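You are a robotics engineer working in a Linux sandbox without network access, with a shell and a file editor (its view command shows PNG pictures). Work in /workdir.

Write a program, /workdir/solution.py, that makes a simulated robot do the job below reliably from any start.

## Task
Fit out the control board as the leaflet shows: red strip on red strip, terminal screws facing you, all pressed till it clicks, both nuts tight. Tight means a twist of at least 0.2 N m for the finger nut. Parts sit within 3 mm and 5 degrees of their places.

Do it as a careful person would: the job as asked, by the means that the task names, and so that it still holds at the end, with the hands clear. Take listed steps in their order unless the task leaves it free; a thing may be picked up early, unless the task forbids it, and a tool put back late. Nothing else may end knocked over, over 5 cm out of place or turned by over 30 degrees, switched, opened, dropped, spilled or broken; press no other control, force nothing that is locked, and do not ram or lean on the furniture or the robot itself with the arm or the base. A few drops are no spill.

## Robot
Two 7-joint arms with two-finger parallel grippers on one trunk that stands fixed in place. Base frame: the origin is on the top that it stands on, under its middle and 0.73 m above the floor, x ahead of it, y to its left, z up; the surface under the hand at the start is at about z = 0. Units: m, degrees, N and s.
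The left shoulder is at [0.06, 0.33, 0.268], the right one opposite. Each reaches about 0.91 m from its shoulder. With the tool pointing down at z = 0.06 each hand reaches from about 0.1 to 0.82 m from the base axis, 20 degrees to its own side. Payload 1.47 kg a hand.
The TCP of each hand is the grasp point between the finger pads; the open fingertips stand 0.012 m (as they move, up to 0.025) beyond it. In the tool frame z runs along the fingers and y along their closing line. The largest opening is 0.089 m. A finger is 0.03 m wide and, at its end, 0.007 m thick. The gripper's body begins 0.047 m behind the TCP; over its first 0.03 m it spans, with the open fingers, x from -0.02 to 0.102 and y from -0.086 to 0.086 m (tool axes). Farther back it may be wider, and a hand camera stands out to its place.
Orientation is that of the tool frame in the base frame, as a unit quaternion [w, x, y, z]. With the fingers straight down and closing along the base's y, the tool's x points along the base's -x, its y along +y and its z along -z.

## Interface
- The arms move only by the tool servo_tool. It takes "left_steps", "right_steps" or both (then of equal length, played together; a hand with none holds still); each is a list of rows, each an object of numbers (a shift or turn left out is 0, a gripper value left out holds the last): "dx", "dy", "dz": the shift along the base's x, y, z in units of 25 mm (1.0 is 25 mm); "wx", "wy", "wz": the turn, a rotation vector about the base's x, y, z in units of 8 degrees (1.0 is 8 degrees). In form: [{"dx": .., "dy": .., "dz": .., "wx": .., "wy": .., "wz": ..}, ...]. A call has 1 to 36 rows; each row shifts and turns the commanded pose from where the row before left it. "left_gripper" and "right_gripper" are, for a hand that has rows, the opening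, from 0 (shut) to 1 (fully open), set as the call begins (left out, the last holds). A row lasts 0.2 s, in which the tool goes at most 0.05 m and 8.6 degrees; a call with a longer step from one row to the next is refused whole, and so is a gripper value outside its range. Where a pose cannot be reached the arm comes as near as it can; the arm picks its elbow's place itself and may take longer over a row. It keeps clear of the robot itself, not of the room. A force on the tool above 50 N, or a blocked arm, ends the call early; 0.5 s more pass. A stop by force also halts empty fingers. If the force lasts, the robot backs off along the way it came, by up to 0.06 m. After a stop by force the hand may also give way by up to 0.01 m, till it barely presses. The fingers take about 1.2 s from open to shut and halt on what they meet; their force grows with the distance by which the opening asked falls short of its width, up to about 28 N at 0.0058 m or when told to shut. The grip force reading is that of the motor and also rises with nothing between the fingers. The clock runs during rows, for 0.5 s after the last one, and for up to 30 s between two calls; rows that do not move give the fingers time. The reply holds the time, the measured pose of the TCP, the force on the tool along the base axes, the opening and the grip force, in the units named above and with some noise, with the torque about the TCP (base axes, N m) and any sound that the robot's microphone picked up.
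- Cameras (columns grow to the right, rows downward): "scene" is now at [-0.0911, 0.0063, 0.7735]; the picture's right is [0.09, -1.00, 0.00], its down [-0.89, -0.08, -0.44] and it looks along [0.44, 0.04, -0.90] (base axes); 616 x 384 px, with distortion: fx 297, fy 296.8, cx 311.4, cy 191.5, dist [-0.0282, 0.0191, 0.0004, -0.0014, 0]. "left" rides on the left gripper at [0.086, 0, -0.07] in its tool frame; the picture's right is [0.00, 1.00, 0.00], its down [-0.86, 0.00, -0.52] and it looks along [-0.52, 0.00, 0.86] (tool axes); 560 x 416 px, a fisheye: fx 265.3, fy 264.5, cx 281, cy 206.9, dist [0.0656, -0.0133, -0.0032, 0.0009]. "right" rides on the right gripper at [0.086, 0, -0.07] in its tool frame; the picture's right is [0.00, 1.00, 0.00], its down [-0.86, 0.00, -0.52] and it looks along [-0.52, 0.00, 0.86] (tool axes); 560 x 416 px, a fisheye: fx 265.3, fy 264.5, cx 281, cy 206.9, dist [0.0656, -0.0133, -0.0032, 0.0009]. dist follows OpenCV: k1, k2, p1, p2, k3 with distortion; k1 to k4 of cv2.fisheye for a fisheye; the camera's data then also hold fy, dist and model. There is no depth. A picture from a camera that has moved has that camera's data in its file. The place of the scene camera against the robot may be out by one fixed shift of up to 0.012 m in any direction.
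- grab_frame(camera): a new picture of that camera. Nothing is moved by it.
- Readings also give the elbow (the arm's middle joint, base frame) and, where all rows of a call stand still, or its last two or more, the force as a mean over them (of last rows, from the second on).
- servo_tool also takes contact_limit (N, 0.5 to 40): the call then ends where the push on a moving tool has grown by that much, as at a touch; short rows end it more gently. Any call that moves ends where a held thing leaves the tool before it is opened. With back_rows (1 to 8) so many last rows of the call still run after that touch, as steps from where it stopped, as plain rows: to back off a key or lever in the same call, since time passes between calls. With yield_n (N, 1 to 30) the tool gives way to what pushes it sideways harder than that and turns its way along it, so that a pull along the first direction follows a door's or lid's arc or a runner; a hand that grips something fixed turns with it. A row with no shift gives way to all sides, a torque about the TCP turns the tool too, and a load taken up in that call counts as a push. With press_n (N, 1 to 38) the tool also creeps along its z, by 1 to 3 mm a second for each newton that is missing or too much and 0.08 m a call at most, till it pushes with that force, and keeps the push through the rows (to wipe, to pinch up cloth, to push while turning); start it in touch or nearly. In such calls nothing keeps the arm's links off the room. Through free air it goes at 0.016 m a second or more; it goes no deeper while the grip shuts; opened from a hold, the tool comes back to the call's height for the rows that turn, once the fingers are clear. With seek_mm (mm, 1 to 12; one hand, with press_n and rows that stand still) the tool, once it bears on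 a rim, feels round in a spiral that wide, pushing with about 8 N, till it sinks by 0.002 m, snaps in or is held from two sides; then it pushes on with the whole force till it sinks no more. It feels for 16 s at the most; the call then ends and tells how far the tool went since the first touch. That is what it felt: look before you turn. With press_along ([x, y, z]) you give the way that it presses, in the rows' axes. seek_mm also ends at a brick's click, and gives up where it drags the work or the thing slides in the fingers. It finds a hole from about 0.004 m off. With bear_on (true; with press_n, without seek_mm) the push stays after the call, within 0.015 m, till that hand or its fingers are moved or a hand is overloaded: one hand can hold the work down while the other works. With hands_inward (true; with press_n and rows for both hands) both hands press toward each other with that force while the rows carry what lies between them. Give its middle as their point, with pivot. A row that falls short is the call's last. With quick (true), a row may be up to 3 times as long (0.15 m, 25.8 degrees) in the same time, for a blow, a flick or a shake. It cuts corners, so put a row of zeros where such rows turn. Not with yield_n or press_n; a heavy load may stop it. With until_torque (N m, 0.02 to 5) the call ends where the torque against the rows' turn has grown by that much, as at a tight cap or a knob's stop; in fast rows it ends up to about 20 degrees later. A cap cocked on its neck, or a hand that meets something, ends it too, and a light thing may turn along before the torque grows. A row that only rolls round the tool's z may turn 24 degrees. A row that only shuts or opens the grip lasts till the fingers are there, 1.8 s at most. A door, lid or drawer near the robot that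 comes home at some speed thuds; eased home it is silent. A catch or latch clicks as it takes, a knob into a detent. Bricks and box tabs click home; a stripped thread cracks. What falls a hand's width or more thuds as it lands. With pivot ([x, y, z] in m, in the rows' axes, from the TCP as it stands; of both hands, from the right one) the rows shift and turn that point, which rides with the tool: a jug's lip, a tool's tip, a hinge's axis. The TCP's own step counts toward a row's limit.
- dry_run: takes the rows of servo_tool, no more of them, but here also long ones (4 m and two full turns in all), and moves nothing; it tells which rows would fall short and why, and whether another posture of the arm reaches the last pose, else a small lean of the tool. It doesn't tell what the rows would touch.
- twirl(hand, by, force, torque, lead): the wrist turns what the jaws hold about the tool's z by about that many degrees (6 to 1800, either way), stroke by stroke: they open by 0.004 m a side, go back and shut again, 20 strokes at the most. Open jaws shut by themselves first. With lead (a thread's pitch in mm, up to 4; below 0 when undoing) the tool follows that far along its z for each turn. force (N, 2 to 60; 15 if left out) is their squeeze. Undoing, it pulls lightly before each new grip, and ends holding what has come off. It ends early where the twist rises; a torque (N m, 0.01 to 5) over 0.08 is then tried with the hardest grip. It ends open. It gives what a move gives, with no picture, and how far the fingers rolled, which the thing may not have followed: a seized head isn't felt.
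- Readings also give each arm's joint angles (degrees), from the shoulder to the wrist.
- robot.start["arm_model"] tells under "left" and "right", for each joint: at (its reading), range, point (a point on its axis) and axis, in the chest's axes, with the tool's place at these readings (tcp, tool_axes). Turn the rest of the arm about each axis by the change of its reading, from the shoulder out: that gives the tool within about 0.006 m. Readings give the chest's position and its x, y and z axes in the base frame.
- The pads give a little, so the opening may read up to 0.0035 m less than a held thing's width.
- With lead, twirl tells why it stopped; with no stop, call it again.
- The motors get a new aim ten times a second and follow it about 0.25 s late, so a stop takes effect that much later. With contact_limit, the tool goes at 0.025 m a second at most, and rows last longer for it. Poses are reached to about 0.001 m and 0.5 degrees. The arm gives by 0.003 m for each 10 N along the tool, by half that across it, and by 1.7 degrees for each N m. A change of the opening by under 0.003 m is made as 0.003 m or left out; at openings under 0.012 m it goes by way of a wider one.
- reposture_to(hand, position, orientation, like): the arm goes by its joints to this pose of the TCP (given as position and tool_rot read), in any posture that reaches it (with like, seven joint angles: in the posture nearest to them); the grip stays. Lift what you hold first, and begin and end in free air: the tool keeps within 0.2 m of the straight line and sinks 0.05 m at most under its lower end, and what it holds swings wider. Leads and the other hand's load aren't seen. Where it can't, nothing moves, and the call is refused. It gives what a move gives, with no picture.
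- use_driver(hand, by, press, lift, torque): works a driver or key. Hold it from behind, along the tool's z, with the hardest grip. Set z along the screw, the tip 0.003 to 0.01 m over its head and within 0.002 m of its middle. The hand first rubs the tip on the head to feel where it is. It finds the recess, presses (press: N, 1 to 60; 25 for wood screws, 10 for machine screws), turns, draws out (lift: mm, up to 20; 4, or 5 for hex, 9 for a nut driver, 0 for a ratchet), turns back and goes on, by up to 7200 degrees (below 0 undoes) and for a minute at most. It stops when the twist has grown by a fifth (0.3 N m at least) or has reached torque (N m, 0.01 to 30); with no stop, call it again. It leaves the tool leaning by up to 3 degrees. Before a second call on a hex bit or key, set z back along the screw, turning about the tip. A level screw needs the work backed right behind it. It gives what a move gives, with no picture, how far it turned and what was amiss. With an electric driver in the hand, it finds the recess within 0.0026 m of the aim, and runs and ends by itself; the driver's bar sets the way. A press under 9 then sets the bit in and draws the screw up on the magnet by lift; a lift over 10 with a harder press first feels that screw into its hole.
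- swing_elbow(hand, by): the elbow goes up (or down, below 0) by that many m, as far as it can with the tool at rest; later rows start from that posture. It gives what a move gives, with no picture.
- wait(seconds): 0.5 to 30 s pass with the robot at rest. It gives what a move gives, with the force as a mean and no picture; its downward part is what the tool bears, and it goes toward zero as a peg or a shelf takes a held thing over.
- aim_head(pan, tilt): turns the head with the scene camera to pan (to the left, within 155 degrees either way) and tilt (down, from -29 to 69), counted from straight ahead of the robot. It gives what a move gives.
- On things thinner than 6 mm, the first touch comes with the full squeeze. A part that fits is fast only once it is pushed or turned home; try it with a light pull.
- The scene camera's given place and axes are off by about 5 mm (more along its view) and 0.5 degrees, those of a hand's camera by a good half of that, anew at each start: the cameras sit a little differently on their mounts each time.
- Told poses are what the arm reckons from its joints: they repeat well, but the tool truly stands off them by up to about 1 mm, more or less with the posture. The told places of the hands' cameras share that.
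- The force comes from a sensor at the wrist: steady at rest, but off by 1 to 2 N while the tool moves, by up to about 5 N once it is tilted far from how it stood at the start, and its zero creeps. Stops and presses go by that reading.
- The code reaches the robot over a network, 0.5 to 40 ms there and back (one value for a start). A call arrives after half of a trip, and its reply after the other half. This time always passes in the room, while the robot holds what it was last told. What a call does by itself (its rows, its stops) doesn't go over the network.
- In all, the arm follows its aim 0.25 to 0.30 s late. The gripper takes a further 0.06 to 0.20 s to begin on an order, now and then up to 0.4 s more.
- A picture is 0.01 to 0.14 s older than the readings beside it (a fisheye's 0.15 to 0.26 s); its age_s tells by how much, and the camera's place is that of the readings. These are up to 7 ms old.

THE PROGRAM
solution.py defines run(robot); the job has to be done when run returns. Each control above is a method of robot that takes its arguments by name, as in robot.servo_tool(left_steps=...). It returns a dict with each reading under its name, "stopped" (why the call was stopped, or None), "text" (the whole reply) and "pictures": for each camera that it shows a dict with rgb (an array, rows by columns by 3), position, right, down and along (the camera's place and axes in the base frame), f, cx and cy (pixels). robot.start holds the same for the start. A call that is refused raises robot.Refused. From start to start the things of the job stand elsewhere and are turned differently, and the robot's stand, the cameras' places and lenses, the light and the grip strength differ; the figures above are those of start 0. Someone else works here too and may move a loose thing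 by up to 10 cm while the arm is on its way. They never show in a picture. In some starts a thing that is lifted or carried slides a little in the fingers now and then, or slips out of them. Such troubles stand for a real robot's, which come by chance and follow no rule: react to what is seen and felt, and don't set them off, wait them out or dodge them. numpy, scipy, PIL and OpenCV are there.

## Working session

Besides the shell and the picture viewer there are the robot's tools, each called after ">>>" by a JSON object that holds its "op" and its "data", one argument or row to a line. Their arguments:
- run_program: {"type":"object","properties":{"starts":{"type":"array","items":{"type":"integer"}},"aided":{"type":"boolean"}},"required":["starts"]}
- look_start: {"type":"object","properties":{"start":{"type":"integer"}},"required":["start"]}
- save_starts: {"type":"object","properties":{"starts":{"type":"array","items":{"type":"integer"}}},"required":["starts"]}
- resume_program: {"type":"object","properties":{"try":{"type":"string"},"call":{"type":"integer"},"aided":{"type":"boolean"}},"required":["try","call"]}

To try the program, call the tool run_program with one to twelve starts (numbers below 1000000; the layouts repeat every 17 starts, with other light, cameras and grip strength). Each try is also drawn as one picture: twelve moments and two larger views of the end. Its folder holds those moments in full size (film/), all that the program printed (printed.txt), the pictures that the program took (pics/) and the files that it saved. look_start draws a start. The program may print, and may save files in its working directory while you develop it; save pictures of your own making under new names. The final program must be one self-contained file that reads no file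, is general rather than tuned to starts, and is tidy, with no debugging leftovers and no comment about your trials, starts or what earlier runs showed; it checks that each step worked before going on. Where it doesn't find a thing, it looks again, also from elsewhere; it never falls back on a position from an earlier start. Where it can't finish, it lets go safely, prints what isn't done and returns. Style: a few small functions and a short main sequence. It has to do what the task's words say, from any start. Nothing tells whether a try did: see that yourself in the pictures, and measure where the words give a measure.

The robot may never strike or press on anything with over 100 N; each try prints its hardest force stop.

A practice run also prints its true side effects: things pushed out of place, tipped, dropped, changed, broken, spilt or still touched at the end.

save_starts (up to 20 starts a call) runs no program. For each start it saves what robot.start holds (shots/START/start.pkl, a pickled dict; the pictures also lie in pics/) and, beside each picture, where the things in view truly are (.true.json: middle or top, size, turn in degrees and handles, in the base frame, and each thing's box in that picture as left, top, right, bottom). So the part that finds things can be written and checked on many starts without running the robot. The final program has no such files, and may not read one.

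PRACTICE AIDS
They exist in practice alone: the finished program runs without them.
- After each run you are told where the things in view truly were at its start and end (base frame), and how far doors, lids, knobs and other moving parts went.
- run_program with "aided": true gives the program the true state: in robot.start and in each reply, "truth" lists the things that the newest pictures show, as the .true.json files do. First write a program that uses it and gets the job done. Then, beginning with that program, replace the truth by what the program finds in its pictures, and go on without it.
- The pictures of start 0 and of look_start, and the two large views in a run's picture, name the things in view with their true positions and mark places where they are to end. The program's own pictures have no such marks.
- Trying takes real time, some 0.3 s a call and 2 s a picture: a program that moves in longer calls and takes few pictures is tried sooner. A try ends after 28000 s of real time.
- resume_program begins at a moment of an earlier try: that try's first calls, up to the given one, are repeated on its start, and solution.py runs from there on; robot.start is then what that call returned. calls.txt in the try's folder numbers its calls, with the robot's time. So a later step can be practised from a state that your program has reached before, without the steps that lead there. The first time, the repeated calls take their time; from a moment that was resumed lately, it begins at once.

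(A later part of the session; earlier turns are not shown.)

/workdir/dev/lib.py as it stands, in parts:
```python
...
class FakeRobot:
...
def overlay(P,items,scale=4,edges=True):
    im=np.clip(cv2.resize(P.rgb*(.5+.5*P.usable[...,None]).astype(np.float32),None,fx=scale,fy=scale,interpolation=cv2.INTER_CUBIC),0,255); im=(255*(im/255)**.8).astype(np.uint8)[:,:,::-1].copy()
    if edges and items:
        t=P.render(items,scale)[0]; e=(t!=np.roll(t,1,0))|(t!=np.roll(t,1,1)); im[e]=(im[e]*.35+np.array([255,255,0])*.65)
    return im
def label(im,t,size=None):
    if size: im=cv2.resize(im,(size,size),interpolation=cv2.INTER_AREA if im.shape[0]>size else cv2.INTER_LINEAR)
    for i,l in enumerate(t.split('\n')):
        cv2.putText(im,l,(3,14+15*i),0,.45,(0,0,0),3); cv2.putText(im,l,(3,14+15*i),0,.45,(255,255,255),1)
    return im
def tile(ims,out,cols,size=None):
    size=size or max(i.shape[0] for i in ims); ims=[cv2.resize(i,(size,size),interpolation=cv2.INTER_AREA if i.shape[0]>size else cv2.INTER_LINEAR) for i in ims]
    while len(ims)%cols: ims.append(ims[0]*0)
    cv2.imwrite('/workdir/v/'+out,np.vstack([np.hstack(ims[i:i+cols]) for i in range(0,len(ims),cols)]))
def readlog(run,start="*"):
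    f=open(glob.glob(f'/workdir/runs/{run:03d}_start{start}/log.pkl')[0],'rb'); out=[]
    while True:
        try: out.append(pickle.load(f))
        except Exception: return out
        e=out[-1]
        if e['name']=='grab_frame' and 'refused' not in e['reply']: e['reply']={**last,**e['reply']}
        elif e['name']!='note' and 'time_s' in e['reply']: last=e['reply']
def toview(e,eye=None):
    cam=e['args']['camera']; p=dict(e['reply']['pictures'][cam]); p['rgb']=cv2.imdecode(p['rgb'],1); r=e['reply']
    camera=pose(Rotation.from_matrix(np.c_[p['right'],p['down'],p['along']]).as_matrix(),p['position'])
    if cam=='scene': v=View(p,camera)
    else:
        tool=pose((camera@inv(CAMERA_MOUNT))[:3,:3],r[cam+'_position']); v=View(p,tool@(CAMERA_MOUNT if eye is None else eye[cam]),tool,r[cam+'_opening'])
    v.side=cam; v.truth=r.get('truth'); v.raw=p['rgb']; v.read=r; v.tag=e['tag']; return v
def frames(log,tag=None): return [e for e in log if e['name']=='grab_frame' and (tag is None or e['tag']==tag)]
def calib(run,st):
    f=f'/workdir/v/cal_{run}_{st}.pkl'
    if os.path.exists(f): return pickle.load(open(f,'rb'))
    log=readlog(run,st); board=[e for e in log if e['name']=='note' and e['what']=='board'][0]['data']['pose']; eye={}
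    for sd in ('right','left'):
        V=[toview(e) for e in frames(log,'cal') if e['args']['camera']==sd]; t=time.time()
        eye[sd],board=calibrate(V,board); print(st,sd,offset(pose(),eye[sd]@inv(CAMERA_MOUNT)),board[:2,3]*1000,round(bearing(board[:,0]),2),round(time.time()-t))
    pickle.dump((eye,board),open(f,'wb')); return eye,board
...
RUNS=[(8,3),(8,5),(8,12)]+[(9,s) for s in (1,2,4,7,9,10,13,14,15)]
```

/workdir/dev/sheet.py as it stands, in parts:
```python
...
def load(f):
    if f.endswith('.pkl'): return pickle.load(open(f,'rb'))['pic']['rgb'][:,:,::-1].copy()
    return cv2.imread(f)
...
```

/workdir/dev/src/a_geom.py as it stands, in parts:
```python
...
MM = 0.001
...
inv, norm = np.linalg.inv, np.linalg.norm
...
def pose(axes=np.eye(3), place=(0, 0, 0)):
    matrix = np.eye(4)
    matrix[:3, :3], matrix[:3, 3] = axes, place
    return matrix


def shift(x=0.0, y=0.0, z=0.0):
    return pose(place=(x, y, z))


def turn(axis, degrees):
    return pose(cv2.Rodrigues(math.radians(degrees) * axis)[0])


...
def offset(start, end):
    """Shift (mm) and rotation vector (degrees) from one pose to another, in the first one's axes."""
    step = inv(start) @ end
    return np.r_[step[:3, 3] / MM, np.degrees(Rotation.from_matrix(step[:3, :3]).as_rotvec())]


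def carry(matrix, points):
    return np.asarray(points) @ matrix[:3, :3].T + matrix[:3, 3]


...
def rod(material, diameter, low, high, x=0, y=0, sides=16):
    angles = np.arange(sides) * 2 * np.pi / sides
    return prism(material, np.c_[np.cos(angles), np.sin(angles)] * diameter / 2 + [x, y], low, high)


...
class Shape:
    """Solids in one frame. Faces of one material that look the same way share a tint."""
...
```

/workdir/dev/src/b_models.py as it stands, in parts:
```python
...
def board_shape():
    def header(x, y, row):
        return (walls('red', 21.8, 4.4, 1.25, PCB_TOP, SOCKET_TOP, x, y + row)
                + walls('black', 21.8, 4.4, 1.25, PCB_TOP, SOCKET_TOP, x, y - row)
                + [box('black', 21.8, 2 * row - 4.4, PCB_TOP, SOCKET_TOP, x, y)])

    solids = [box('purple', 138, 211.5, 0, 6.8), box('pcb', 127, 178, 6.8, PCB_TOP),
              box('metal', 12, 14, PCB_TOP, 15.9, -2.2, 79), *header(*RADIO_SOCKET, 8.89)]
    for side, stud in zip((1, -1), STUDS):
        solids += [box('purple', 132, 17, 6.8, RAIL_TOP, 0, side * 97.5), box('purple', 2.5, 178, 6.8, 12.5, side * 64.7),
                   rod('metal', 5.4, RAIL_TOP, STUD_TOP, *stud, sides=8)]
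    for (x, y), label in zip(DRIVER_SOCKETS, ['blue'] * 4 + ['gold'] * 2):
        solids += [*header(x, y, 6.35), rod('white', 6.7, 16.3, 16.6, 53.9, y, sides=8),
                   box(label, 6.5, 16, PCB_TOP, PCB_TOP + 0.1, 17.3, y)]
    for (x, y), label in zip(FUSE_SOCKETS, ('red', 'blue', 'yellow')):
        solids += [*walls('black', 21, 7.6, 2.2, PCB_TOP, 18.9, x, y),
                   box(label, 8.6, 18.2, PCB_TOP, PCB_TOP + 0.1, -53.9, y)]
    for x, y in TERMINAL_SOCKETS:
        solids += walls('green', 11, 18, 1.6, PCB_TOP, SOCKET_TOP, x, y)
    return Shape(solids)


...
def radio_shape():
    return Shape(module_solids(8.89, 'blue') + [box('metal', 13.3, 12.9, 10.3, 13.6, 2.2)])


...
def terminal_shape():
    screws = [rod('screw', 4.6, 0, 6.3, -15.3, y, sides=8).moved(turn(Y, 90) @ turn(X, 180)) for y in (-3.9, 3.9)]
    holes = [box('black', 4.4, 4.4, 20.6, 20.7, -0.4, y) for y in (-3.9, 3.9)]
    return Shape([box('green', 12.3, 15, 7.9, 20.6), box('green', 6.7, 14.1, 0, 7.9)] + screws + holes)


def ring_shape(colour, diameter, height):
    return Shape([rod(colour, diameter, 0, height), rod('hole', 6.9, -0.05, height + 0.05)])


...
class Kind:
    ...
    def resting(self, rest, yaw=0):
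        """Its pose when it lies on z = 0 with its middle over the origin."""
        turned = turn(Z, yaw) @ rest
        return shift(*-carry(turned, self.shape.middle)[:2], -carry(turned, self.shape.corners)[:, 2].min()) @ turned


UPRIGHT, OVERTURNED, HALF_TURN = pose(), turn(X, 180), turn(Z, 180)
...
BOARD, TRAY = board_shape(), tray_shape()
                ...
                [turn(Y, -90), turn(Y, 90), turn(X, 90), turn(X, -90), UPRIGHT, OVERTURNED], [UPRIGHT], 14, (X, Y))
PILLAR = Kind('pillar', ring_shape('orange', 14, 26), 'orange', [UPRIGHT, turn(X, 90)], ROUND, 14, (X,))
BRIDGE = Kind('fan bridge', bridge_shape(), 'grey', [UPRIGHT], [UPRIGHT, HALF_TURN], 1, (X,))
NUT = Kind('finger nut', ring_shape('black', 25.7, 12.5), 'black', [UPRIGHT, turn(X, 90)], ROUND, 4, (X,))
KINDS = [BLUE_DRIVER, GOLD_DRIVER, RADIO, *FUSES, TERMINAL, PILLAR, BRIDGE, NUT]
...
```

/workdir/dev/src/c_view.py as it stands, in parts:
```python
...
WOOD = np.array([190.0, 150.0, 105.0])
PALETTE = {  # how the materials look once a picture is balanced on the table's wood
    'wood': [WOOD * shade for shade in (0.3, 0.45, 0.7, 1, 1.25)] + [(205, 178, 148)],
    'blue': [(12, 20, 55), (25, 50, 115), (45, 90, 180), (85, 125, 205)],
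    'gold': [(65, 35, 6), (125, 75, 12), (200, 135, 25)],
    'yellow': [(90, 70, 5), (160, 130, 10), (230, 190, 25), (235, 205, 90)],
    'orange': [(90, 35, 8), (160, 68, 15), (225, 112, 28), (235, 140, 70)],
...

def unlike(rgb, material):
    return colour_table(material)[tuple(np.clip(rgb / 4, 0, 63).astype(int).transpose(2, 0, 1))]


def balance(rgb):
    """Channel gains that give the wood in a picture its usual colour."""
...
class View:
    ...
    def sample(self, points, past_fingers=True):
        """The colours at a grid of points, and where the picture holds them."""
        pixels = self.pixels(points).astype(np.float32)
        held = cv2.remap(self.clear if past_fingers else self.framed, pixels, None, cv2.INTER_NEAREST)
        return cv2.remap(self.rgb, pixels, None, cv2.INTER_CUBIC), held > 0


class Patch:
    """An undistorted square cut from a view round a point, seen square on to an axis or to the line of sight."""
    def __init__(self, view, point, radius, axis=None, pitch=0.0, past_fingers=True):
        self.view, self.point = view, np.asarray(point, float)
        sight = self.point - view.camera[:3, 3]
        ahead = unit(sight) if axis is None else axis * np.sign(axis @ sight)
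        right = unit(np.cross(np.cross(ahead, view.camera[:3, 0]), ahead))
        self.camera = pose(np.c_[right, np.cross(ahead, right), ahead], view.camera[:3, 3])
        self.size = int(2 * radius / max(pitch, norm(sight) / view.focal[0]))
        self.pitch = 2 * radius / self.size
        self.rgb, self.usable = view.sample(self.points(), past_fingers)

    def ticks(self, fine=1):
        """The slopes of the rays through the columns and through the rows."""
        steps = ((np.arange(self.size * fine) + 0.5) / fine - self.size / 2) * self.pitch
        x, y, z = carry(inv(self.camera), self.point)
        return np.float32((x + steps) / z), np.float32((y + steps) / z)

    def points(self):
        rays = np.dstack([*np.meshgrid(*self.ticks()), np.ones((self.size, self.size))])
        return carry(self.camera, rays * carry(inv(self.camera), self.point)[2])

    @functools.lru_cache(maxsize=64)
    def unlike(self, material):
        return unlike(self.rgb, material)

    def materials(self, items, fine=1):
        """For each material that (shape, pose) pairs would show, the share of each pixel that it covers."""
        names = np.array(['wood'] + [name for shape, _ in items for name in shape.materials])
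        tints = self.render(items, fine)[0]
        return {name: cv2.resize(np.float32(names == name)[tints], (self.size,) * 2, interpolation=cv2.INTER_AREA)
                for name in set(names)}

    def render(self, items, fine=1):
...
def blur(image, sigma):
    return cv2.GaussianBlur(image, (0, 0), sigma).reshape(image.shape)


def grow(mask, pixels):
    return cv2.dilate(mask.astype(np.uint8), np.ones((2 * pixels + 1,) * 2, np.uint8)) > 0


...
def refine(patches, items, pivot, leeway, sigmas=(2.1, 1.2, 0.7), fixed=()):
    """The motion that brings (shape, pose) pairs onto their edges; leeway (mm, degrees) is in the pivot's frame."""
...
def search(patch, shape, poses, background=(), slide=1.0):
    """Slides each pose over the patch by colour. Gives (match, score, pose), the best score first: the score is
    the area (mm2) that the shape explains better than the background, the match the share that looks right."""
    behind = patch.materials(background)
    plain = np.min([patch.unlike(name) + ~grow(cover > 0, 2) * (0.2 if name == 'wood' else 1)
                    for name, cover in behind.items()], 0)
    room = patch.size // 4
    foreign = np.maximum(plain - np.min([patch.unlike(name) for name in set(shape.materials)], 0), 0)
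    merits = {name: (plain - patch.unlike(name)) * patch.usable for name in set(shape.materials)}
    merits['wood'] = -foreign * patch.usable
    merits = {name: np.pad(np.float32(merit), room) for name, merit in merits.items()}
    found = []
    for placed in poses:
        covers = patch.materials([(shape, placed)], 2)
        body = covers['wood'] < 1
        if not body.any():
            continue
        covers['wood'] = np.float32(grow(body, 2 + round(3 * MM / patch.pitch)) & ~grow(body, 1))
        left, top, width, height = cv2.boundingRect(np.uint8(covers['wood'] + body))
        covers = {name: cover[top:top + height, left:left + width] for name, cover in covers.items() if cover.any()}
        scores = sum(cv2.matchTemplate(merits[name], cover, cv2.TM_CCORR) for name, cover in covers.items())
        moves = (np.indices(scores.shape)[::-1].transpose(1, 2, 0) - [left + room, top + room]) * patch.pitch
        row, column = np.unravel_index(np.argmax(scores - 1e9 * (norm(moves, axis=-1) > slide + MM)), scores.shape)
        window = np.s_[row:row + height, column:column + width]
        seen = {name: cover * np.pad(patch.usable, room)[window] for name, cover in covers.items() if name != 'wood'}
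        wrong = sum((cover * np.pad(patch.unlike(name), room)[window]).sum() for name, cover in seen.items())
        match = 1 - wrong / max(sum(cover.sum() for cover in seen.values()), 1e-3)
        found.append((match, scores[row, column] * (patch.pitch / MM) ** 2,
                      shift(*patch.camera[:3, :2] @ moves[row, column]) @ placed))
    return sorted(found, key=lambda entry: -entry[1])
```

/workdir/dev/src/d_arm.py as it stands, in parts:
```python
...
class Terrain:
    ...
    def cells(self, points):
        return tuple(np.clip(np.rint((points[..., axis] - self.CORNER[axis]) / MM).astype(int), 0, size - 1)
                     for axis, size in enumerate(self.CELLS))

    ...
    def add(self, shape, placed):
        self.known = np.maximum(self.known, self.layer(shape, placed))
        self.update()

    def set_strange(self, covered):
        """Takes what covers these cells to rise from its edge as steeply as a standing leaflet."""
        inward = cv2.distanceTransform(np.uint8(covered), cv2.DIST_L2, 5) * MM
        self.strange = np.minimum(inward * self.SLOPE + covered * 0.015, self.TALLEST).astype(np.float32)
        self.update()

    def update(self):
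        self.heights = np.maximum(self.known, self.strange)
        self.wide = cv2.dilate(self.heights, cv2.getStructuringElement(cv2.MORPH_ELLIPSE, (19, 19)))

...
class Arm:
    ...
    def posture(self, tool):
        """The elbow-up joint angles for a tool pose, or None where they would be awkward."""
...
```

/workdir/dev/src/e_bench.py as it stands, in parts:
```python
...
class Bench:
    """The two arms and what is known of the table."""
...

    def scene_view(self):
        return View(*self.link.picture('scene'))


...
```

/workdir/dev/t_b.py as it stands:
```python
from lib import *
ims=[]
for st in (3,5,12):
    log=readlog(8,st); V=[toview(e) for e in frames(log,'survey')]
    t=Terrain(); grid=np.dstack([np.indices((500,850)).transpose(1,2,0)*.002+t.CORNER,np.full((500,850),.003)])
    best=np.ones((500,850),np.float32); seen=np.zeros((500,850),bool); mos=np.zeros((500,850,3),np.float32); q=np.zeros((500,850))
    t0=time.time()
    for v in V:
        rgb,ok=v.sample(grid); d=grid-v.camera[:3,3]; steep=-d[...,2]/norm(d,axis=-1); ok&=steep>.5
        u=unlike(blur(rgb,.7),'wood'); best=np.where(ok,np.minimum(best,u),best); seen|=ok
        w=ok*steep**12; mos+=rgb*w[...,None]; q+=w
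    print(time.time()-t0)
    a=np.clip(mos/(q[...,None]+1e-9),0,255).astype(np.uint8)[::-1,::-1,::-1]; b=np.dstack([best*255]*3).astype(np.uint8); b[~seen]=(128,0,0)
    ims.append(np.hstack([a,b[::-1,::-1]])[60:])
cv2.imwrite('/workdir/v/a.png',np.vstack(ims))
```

View /workdir/v/a.png

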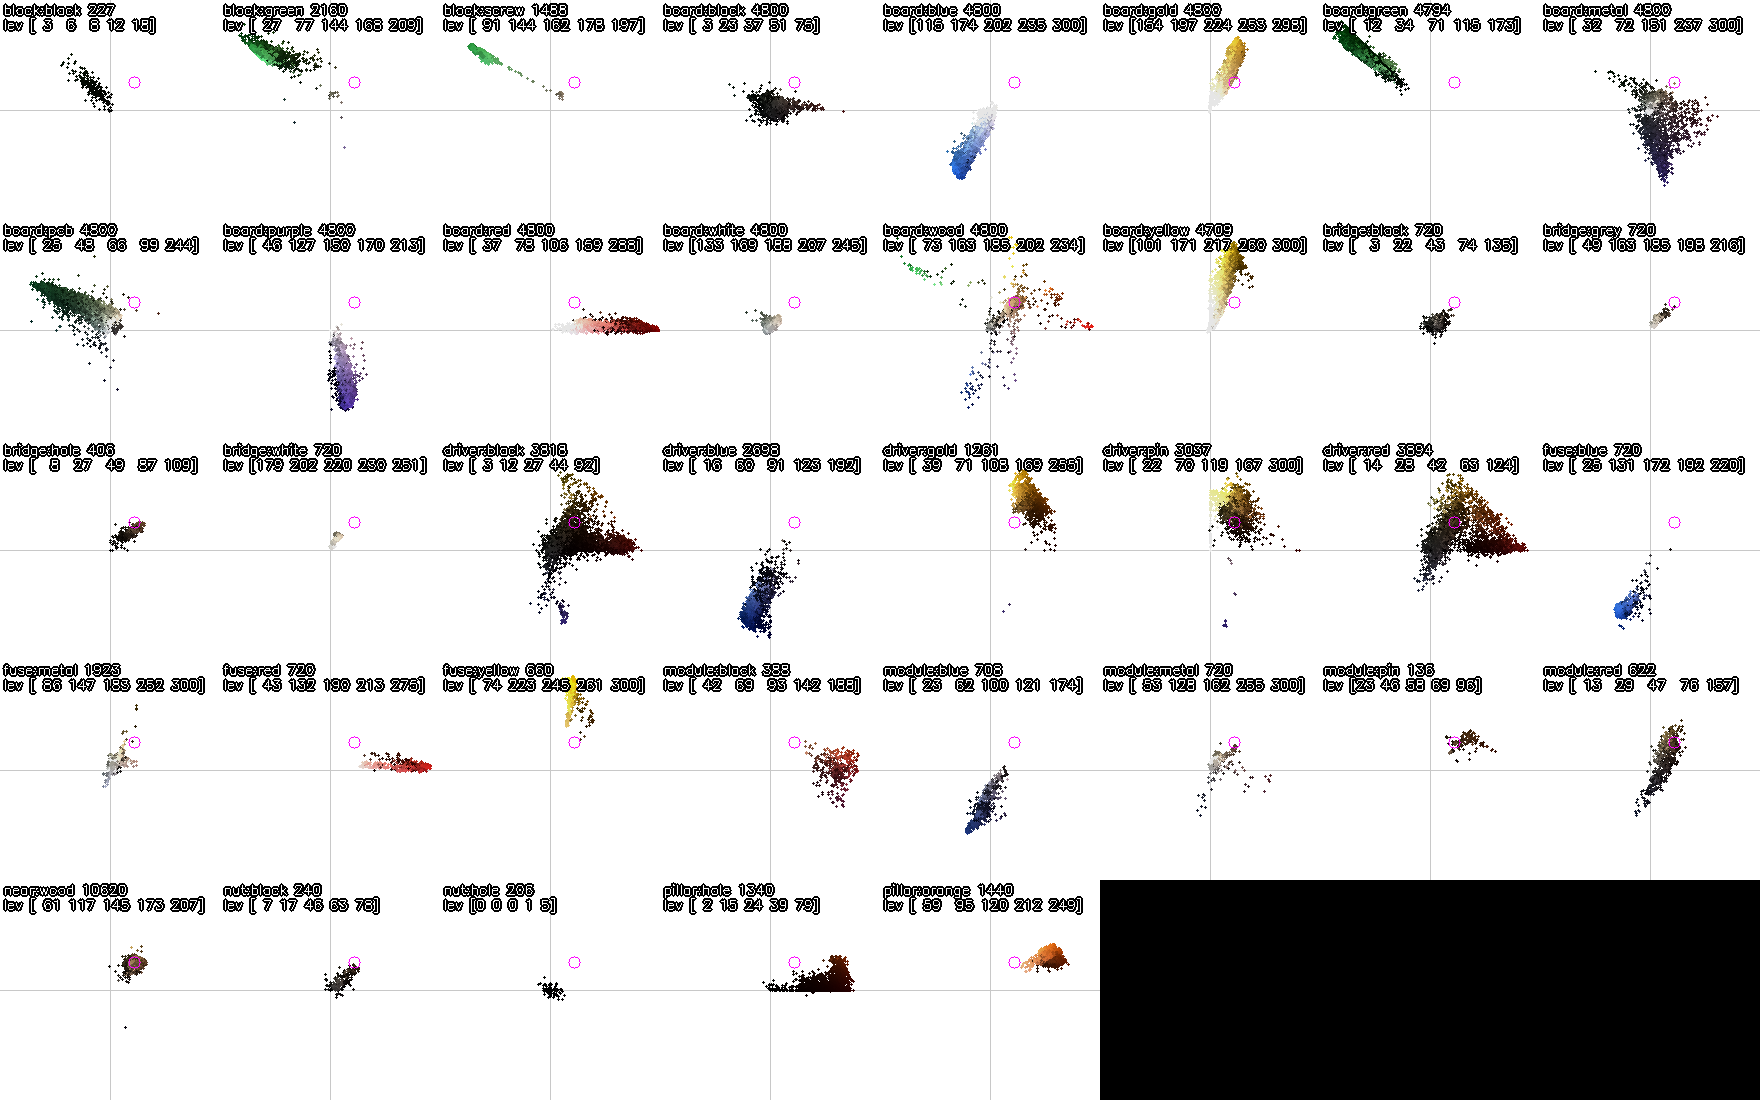

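View /workdir/v/b.png

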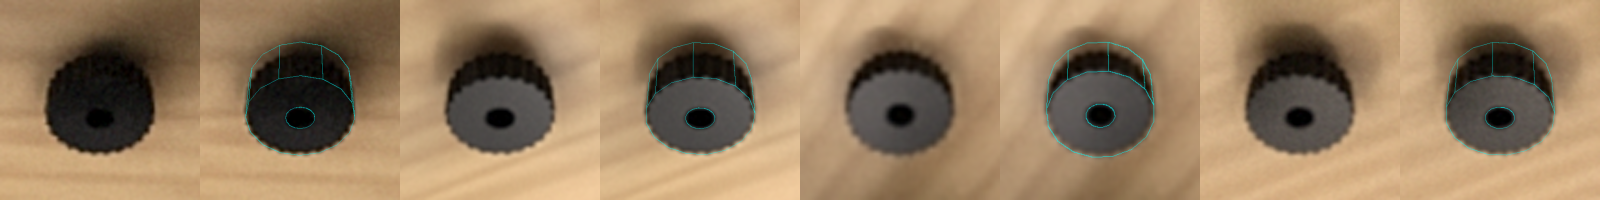

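```bash
cd /workdir/dev; export OMP_NUM_THREADS=1 OPENBLAS_NUM_THREADS=1
python - <<'E'
p='src/c_view.py'; s=open(p).read()
old=s[s.index("PALETTE = {"):s.index("def unlike(")]
new='''PALETTE = {  # in a picture balanced on the wood: colour, least and most light, gloss, spread of the hue
    'wood': (WOOD, 0.3, 1.3, 0.04, 0.036),
    'blue': ((35, 80, 180), 0.15, 1.25, 0.2, 0.075),
    'gold': ((200, 135, 20), 0.2, 1.6, 0.05, 0.07),
    'yellow': ((235, 195, 25), 0.3, 1.3, 0.2, 0.06),
    'orange': ((215, 105, 25), 0.25, 1.25, 0.15, 0.06),
    'red': ((200, 35, 30), 0.12, 1.3, 0.4, 0.07),
    'green': ((62, 165, 78), 0.12, 1.3, 0.1, 0.085),
    'pcb': ((30, 80, 48), 0.3, 1.3, 0.8, 0.07),
    'purple': ((100, 65, 160), 0.25, 1.3, 0.15, 0.07),
    'black': ((45, 43, 41), 0.05, 1.9, 0, 0.07),
    'hole': ((24, 12, 8), 0.05, 2.5, 0, 0.2),
    'pin': ((170, 135, 55), 0.2, 1.8, 0.1, 0.1),
    'grey': ((188, 177, 162), 0.45, 1.2, 0, 0.04),
    'white': ((225, 215, 200), 0.65, 1.25, 0, 0.05),
    'metal': ((160, 153, 143), 0.3, 1.7, 0, 0.06),
}


@functools.lru_cache(maxsize=None)
def colour_table(material):
    """For every colour, in steps of four, how unlike the material it is (0 to 1)."""
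    colour, least, most, gloss, spread = PALETTE[material]

    def features(rgb):
        level = rgb.max(0) + 25
        return np.float32([(rgb[0] - rgb[1]) / level / spread, (rgb[1] - rgb[2]) / level / spread / 1.2,
                           np.log(level) / 0.2])

    colours = features(np.indices((64, 64, 64)).reshape(3, -1) * 4.0 + 2)
    apart = np.full(64 ** 3, np.inf, np.float32)
    for light, sheen in itertools.product(np.linspace(least ** 0.5, most ** 0.5, 8) ** 2, (0, 0.2, 0.4, 0.7, 1)):
        shade = ((np.array(colour) * light) ** 2.2 + gloss * sheen ** 2 * 255 ** 2.2) ** (1 / 2.2)
        distance = ((colours - features(np.minimum(shade, 255)[:, None])) ** 2).sum(0)
        apart = np.minimum(apart, distance + sheen * (1 + 2 * abs(math.log(light))))
    return (apart / (apart + 6)).reshape(64, 64, 64)


'''
s=s.replace(old,new); open(p,'w').write(s)
p='src/b_models.py'; s=open(p).read()
s=s.replace("10.3, 13.6, 2.2)","10.3, 13.6, -2.2)").replace("rod('screw'","rod('metal'")
open(p,'w').write(s)
E
cat > t_h.py <<'E'
from lib import *
D=pickle.load(open('/workdir/v/col.pkl','rb')); t=time.time()
print(' '*14,' '.join(f'{m[:5]:>5}' for m in PALETTE))
for k,px in sorted(D.items()):
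    if len(px)>100: print(f'{k:14}',' '.join(f'{unlike(px[None],m).mean()*100:5.0f}' for m in PALETTE))
print(time.time()-t)
res=pickle.load(open('/workdir/v/res0.pkl','rb'))+pickle.load(open('/workdir/v/res1.pkl','rb'))
print([r['t'] for r in res if r['t']['name']=='finger nut'][0])
P=[]
for r in res:
    if r['t']['name']=='finger nut':
        eye,board=calib(r['run'],r['st']); c=np.array(r['t']['centre']); V=[toview(e,eye) for e in frames(readlog(r['run'],r['st'])) if e['args']['camera']!='scene']
        P+=sorted([p for p in (Patch(v,c,.022) for v in V if norm(v.camera[:3,3]-c)<.3) if p.usable.all()],key=lambda p:abs((c-p.view.camera[:3,3])[2])/norm(c-p.view.camera[:3,3])-p.size/200)[:2]
S=Shape([rod('black',25.7,6,14),rod('black',14,0,6),rod('hole',6.9,14,14.05)]); ims=[]
for p in P:
    at=shift(*p.point[:2]); m,g=refine([p],[(S,at)],at,(3,3,0,0,0,0)); ims+=[overlay(p,[],6),overlay(p,[(S,m@at)],6)]
tile(ims,'a.png',8,230)
E
python t_h.py; python t_b.py >/dev/null; cp ../v/a.png ../v/b.png; python t_h.py > /dev/null
```

```text
                wood  blue  gold yello orang   red green   pcb purpl black  hole   pin  grey white metal
block:black       92    79    84    90    90    82    45    61    87    49    24    72    91    93    81
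block:green       98    92    93    92    95    92    13    47    93    92    80    83    97    96    93
block:screw       97    92    93    92    94    92     9    51    93    93    85    84    96    95    93
board:black       67    48    54    73    65    39    45    49    59    12    21    39    61    80    32
board:blue        93    28    87    82    83    73    79    63    67    83    84    76    85    72    69
board:gold        60    79    47    33    69    67    80    66    82    82    83    23    70    63    58
board:green       98    92    93    93    95    93    23    42    93    92    76    85    97    96    94
board:metal       75    54    68    59    63    47    64    38    55    58    64    49    39    33    24
board:pcb         90    75    80    78    83    75    28    20    80    73    65    65    81    78    70
board:purple      95    63    88    89    87    81    84    83    17    85    75    79    94    90    87
board:red         94    91    86    91    75    16    90    90    90    91    56    80    94    91    89
board:white       73    54    69    46    56    39    66    27    59    63    79    45    16     8     6
board:wood        20    75    40    46    51    55    76    69    78    74    75    26    72    68    60
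board:yellow      77    80    50    28    76    72    80    67    83    82    80    25    73    65    61
bridge:black      62    52    52    65    61    41    48    48    60    14    27    38    49    70    29
bridge:grey       64    57    62    41    53    39    65    36    62    59    74    37    11    12     8
bridge:hole       40    70    36    63    49    49    64    70    75    48    18    30    77    82    60
bridge:white      72    64    70    46    61    43    72    33    68    71    83    44     7     6     6
driver:black      78    71    63    80    70    47    68    75    76    49    15    53    82    89    67
driver:blue       96    19    87    91    89    83    80    83    66    83    67    78    95    92    88
driver:gold       85    88    27    58    47    76    85    88    89    86    48    28    93    91    87
driver:pin        68    82    29    43    63    72    78    80    84    78    51    16    87    84    78
driver:red        71    69    53    72    62    41    66    71    75    53    22    43    79    86    62
fuse:blue         97     8    91    92    92    87    85    86    77    89    80    83    96    93    91
fuse:metal        69    56    66    47    56    42    65    31    61    59    76    44    22    12     9
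fuse:red          94    91    85    91    73    11    91    91    91    92    70    79    95    93    91
fuse:yellow       92    91    20    13    83    89    87    90    92    91    82    26    95    93    90
module:black      94    89    81    90    65    25    88    90    88    89    43    75    95    94    91
module:blue       91    22    80    83    80    70    71    70    51    71    62    67    88    84    75
module:metal      65    58    62    47    54    42    65    36    61    57    71    42    21    17    12
module:pin        66    81    36    68    31    58    76    81    83    73    11    34    88    87    78
module:red        55    58    45    61    59    49    60    63    65    43    27    33    71    78    52
near:wood         13    75    31    45    48    56    74    72    77    69    62    22    77    73    64
nut:black         58    56    48    69    59    45    53    55    63    21    18    37    57    78    38
nut:hole          90    77    84    91    89    80    71    84    84     1     1    78    90    93    81
pillar:hole       92    87    79    91    73    26    85    89    87    78    14    73    94    94    88
pillar:orange     91    90    67    86    27    61    89    91    91    90    58    64    95    93    91
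0.29564642906188965
{'name': 'finger nut', 'centre': [0.383, 0.33, 0.007], 'size': [0.026, 0.026, 0.013], 'yaw': 81.0, 'tilt': 0, 'foot_top_z': [0.0, 0.013]}
```

View /workdir/v/a.png

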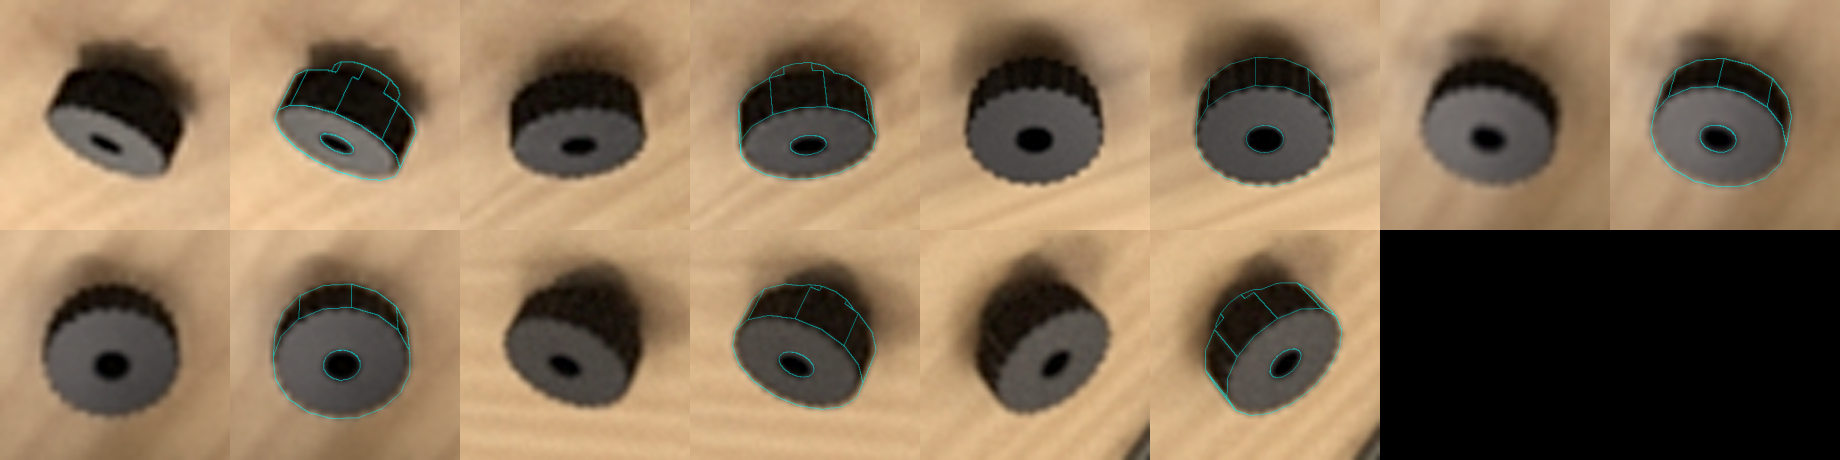

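View /workdir/v/b.png

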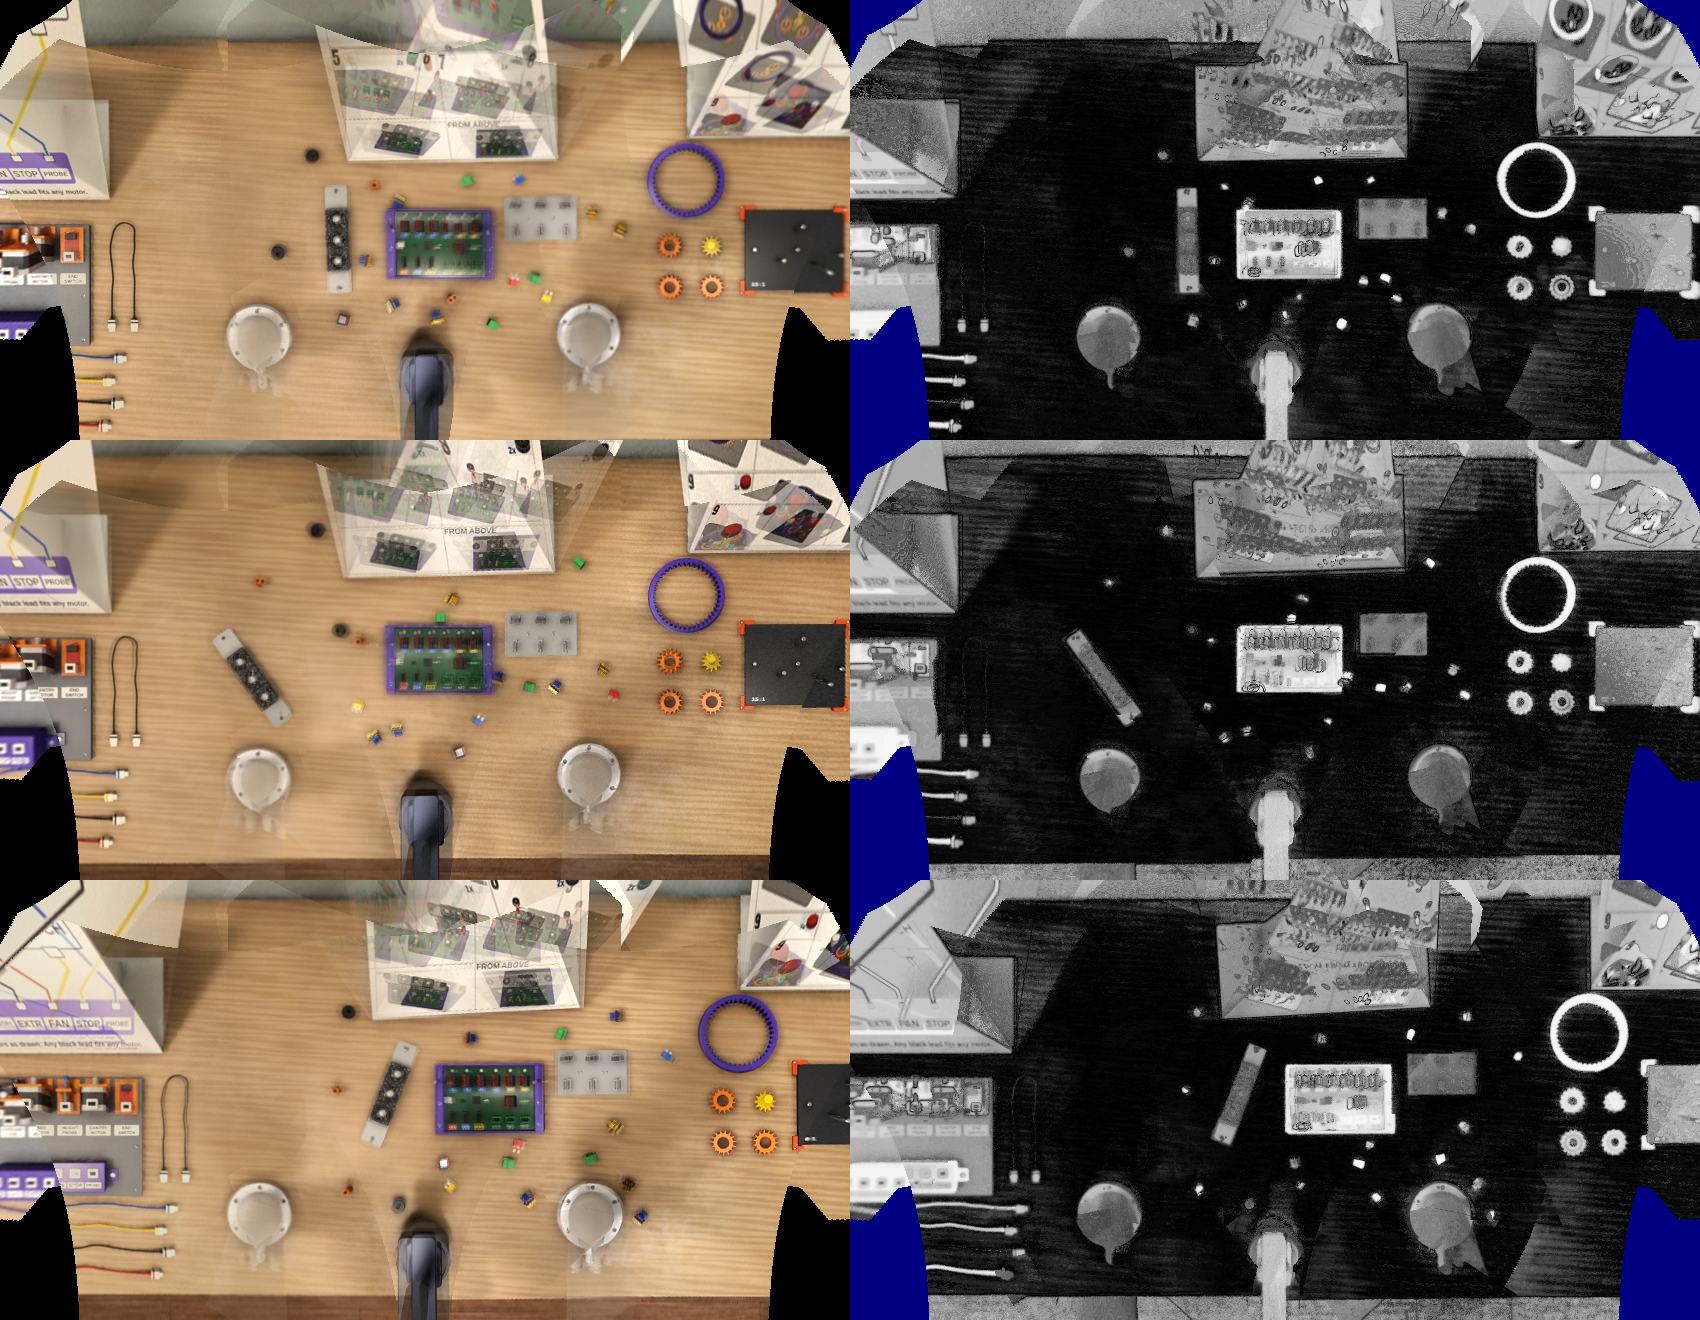

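```bash
cd /workdir/dev; export OMP_NUM_THREADS=1 OPENBLAS_NUM_THREADS=1
python - <<'E'
p='src/b_models.py'; s=open(p).read()
s=s.replace('''def ring_shape(colour, diameter, height):
    return Shape([rod(colour, diameter, 0, height), rod('hole', 6.9, -0.05, height + 0.05)])
''','''def pillar_shape():
    return Shape([rod('orange', 14, 0, 26), rod('hole', 6.9, -0.05, 26.05)])


def nut_shape():
    return Shape([rod('black', 25.7, 5, 13.2), rod('black', 14, 0, 5), rod('hole', 6.4, -0.05, 13.25)])
''').replace("ring_shape('orange', 14, 26)","pillar_shape()").replace("ring_shape('black', 25.7, 12.5), 'black', [UPRIGHT, turn(X, 90)]","nut_shape(), 'black', [UPRIGHT, OVERTURNED, turn(X, 90), turn(X, 40)]")
open(p,'w').write(s)
p='src/d_arm.py'; s=open(p).read()
old=s[s.index('        """Takes what covers'):s.index("    def update(self):")]
new='''        """Takes what covers these cells to rise from its front edge as steeply as a standing leaflet."""
        rows = np.arange(self.CELLS[0], dtype=np.float32)[:, None]
        behind = cv2.dilate(rows - np.maximum.accumulate(rows * ~covered), np.ones((1, 25), np.uint8)) * MM
        self.strange = np.minimum(behind * self.SLOPE + 0.015, self.TALLEST) * covered
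        self.update()

'''
s=s.replace(old,new); open(p,'w').write(s)
p='src/c_view.py'; s=open(p).read()
s=s.replace('''    @functools.lru_cache(maxsize=64)
    def unlike(self, material):
        return unlike(self.rgb, material)
''','''    def unlike(self, material):
        return colour_table(material)[self.shades]

    def unexplained(self, items):
        """How unlike each pixel is to the (shape, pose) pairs on the bare table."""
        return np.min([self.unlike(name) + ~grow(cover > 0, 2) * np.float32(0.2 if name == 'wood' else 1)
                       for name, cover in self.materials(items).items()], 0)
''').replace('''        self.rgb, self.usable = view.sample(self.points(), past_fingers)
''','''        self.rgb, self.usable = view.sample(self.points(), past_fingers)
        self.shades = np.clip(self.rgb / 4, 0, 63).astype(np.int32) @ np.int32([64 * 64, 64, 1])
''').replace('''def unlike(rgb, material):
    return colour_table(material)[tuple(np.clip(rgb / 4, 0, 63).astype(int).transpose(2, 0, 1))]


''','').replace("    return (apart / (apart + 6)).reshape(64, 64, 64)","    return apart / (apart + 6)").replace('''    behind = patch.materials(background)
    plain = np.min([patch.unlike(name) + ~grow(cover > 0, 2) * (0.2 if name == 'wood' else 1)
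                    for name, cover in behind.items()], 0)
    room = patch.size // 4
    foreign = np.maximum(plain - np.min([patch.unlike(name) for name in set(shape.materials)], 0), 0)
    merits = {name: (plain - patch.unlike(name)) * patch.usable for name in set(shape.materials)}
''','''    plain, room = patch.unexplained(background), patch.size // 4
    unlike = {name: patch.unlike(name) for name in set(shape.materials)}
    foreign = np.maximum(plain - np.min(list(unlike.values()), 0), 0)
    merits = {name: (plain - unlike[name]) * patch.usable for name in unlike}
''').replace("np.pad(patch.unlike(name), room)","np.pad(unlike[name], room)")
open(p,'w').write(s)
E
cat >> src/e_bench.py <<'E'


def overview(view):
    """The table as one picture shows it, seen from above, without what is only glimpsed at a low angle."""
    x, y, height = view.camera[:3, 3]
    patch = Patch(view, (x, y, 0.004), 1.5 * height, Z, max(height / 170, MM))
    patch.usable &= norm(patch.points()[..., :2] - (x, y), axis=-1) < 1.6 * height
    return patch


def least_over(terrain, patches, images):
    """For each cell of the terrain, the least value that any of the patches has there (2 where none sees it)."""
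    least = np.full(terrain.CELLS, 2, np.float32)
    for patch, image in zip(patches, images):
        corners = (patch.points()[(0, 0, -1), (0, -1, 0), :2] - terrain.CORNER)[:, ::-1] / MM
        warp = cv2.getAffineTransform(np.float32([(0, 0), (1, 0), (0, 1)]) * (patch.size - 1), np.float32(corners))
        least = np.minimum(least, cv2.warpAffine(np.where(patch.usable, image, np.float32(2)), warp,
                                                 terrain.CELLS[::-1], flags=cv2.INTER_NEAREST, borderValue=2))
    return least


def map_strange(bench):
    """Enters whatever is large and not wood, such as the leaflets, in the terrain."""
    terrain, patches = bench.terrain, [overview(view) for view in bench.views]
    evidence = [blur(patch.unlike('wood') - np.minimum(np.minimum(patch.unlike('metal'), patch.unlike('black')), 0.5), 2)
                for patch in patches]
    covered = (least_over(terrain, patches, evidence) > 0) & ~grow(terrain.known > 0, 6)
    covered[:terrain.cells(0.2 * X)[0]] = False
    covered = ~grow(~grow(covered, 2), 2)
    terrain.set_strange(covered & grow(~grow(~covered, 30), 38))


def map_loose(bench, views, besides=()):
    """Notes where the pictures show loose things, other than the given (shape, pose) pairs."""
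    patches = [overview(view) for view in views]
    least = least_over(bench.terrain, patches, [blur(patch.unexplained([*bench.fixed, *besides]), 1) for patch in patches])
    bench.terrain.loose = np.where(least < 2, least > 0.5, bench.terrain.loose)


def patches_at(views, point, radius, count, axis=None, pitch=0.0):
    """Patches round a point from the nearest few of the views that show it whole."""
    views = sorted(views, key=lambda view: norm((view.camera[:3, 3] - point) * (1.6, 1.6, 1)))
    shown = (view for view in views if view.sample(point + np.mgrid[-1:2, -1:2, :1].T[0] * radius / 3)[1].all())
    return [Patch(view, point, radius, axis, pitch) for view in itertools.islice(shown, count)]


def find_tray(bench):
    near = carry(bench.board, (0, -0.2, 0))
    patches = patches_at(bench.views, near, 0.2, 3, Z, 0.002)
    poses = [pose(bench.board[:3, :3], near) @ turn(Z, yaw) for yaw in range(-30, 31, 6)]
    match, _, placed = max((search(patch, TRAY, poses, bench.fixed, 0.12)[0] for patch in patches), key=lambda e: e[1])
    print('tray', match, _)
    if match > 0.5:
        patches = patches_at(bench.views, placed[:3, 3], 0.09, 3)
        bench.fix(TRAY, refine(patches, [(TRAY, placed)], placed, (10, 10, 0, 0, 0, 10))[0] @ placed)


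# ---------------------------------------------------------------- finding the parts

def poses_at(bench, kind, point, rests, step):
    """The ways in which a part may lie round a point."""
    ground = np.median(bench.terrain.known[bench.terrain.cells(point + np.mgrid[-2:3, -2:3, :1].T * 0.005)])
    return [shift(*point[:2], ground) @ kind.resting(rest, yaw) for rest in rests
            for yaw in range(0, 360 // (len(kind.twins) if rest[2, 2] ** 2 > 0.99 else 1), step)]


def glimpses(bench, kind, views):
    """Points at which the part's colour stands out, the plainest first."""
    found = []
    for patch in map(overview, views):
        merit = np.maximum(patch.unexplained(bench.fixed) - patch.unlike(kind.colour), 0) * patch.usable
        merit = blur(merit, min(kind.shape.radius, 0.06) / 3.5 / patch.pitch)
        peaks = (merit == cv2.dilate(merit, np.ones((9, 9), np.uint8))) & (merit > 0.08)
        found += zip(merit[peaks], patch.points()[peaks])
    points = []
    for _, point in sorted(found, key=lambda entry: -entry[0]):
        in_reach = 0 < point[0] < 0.66 and abs(point[1]) < 0.62
        if in_reach and bench.terrain.heights[bench.terrain.cells(point)] < 0.04 and all(
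                norm(point - other) > kind.shape.radius * 0.9 for other in points):
            points.append(point)
    return points


def candidates(bench, kind, views, rests):
    """Likely poses of a part, with their scores, the best first."""
    found, radius = [], kind.shape.radius
    for point in glimpses(bench, kind, views)[:25]:
        poses = poses_at(bench, kind, point, rests, 10 if kind is BRIDGE else 30)
        results = [search(patch, kind.shape, poses, bench.fixed, radius * 0.7)[0]
                   for patch in patches_at(views, point, radius * 1.7 + 0.008, 2, Z, radius / 16)]
        if results:
            found.append((np.mean([score for _, score, _ in results]), np.mean([m for m, _, _ in results]), results[0][2]))
    return sorted(found, key=lambda entry: -entry[0])
E
python - <<'E'
p='/workdir/dev/src/e_bench.py'; s=open(p).read()
s=s.replace('''    def scene_view(self):''','''    def fix(self, shape, placed):
        self.fixed.append((shape, placed))
        self.terrain.add(shape, placed)

    def scene_view(self):'''); open(p,'w').write(s)
E
cat >> lib.py <<'E'
def offline(run,st,mapit=True):
    eye,board=calib(run,st); log=readlog(run,st); b=Bench(FakeRobot(log[0]['reply'])); b.board=board; b.fix(BOARD,board); b.log=log; b.eye=eye
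    for a in b.arms:
        a.eye=eye[a.side]; j=a.posture(a.home); r=b.link.readings; r[a.side+'_joint angles']=j; r[a.side+'_position']=a.home[:3,3]; r[a.side+'_tool_rot']=np.roll(Rotation.from_matrix(a.home[:3,:3]).as_quat(),1)
    b.views=[toview(e,eye) for e in frames(log,'survey')]
    b.truth={}
    for v in b.views:
        for t in v.truth or []: b.truth[t['name'],tuple(t['centre'])]=t
    b.truth=list(b.truth.values())
    if mapit: find_tray(b); map_strange(b); map_loose(b,b.views)
    return b
E
cat > t_i.py <<'E'
from lib import *
ims=[]
for run,st in RUNS:
    t0=time.time(); b=offline(run,st); t=b.terrain; print(st,offset(b.board,b.fixed[1][1]),round(time.time()-t0,1))
    im=np.dstack([np.clip(t.strange*800,0,255),np.clip(np.sqrt(t.known)*900,0,255),t.loose*255]).astype(np.uint8)[850:80:-1,::-1]
    ims.append(label(cv2.resize(im,None,fx=.36,fy=.36,interpolation=cv2.INTER_AREA),str(st)))
cv2.imwrite('/workdir/v/a.png',np.vstack([np.hstack(ims[i:i+3]) for i in range(0,12,3)]))
E
python t_i.py
```

```text
tray 0.94796675 8078.7905
3 [  49.69  -203.774    0.       0.       0.      -0.353] 2.2
tray 0.91290206 7008.933
5 [  51.563 -206.337    0.       0.       0.       0.097] 2.0
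tray 0.93866223 7811.424
12 [  48.564 -206.178    0.       0.       0.      -0.339] 1.8
tray 0.80870104 6806.526
1 [  49.979 -206.513    0.       0.       0.       0.057] 1.8
tray 0.84109753 7016.746
2 [  49.563 -207.012    0.       0.       0.      -0.143] 1.9
tray 0.9194018 7550.117
4 [  50.886 -204.271    0.       0.       0.       0.464] 1.9
tray 0.87245214 7485.625
7 [  50.96 -204.26    0.      0.      0.     -0.17] 1.7
tray 0.8752578 6411.4707
9 [  52.153 -204.468    0.       0.       0.       0.172] 1.9
tray 0.9360932 7215.399
10 [  50.289 -205.909    0.       0.       0.      -0.299] 1.9
tray 0.8176223 6911.879
13 [  51.445 -202.834    0.       0.       0.      -0.066] 1.8
tray 0.82565665 6795.8594
14 [  50.053 -205.56     0.       0.       0.       0.218] 2.0
tray 0.8611856 6538.424
15 [  49.133 -204.626    0.       0.       0.      -0.054] 1.9
```

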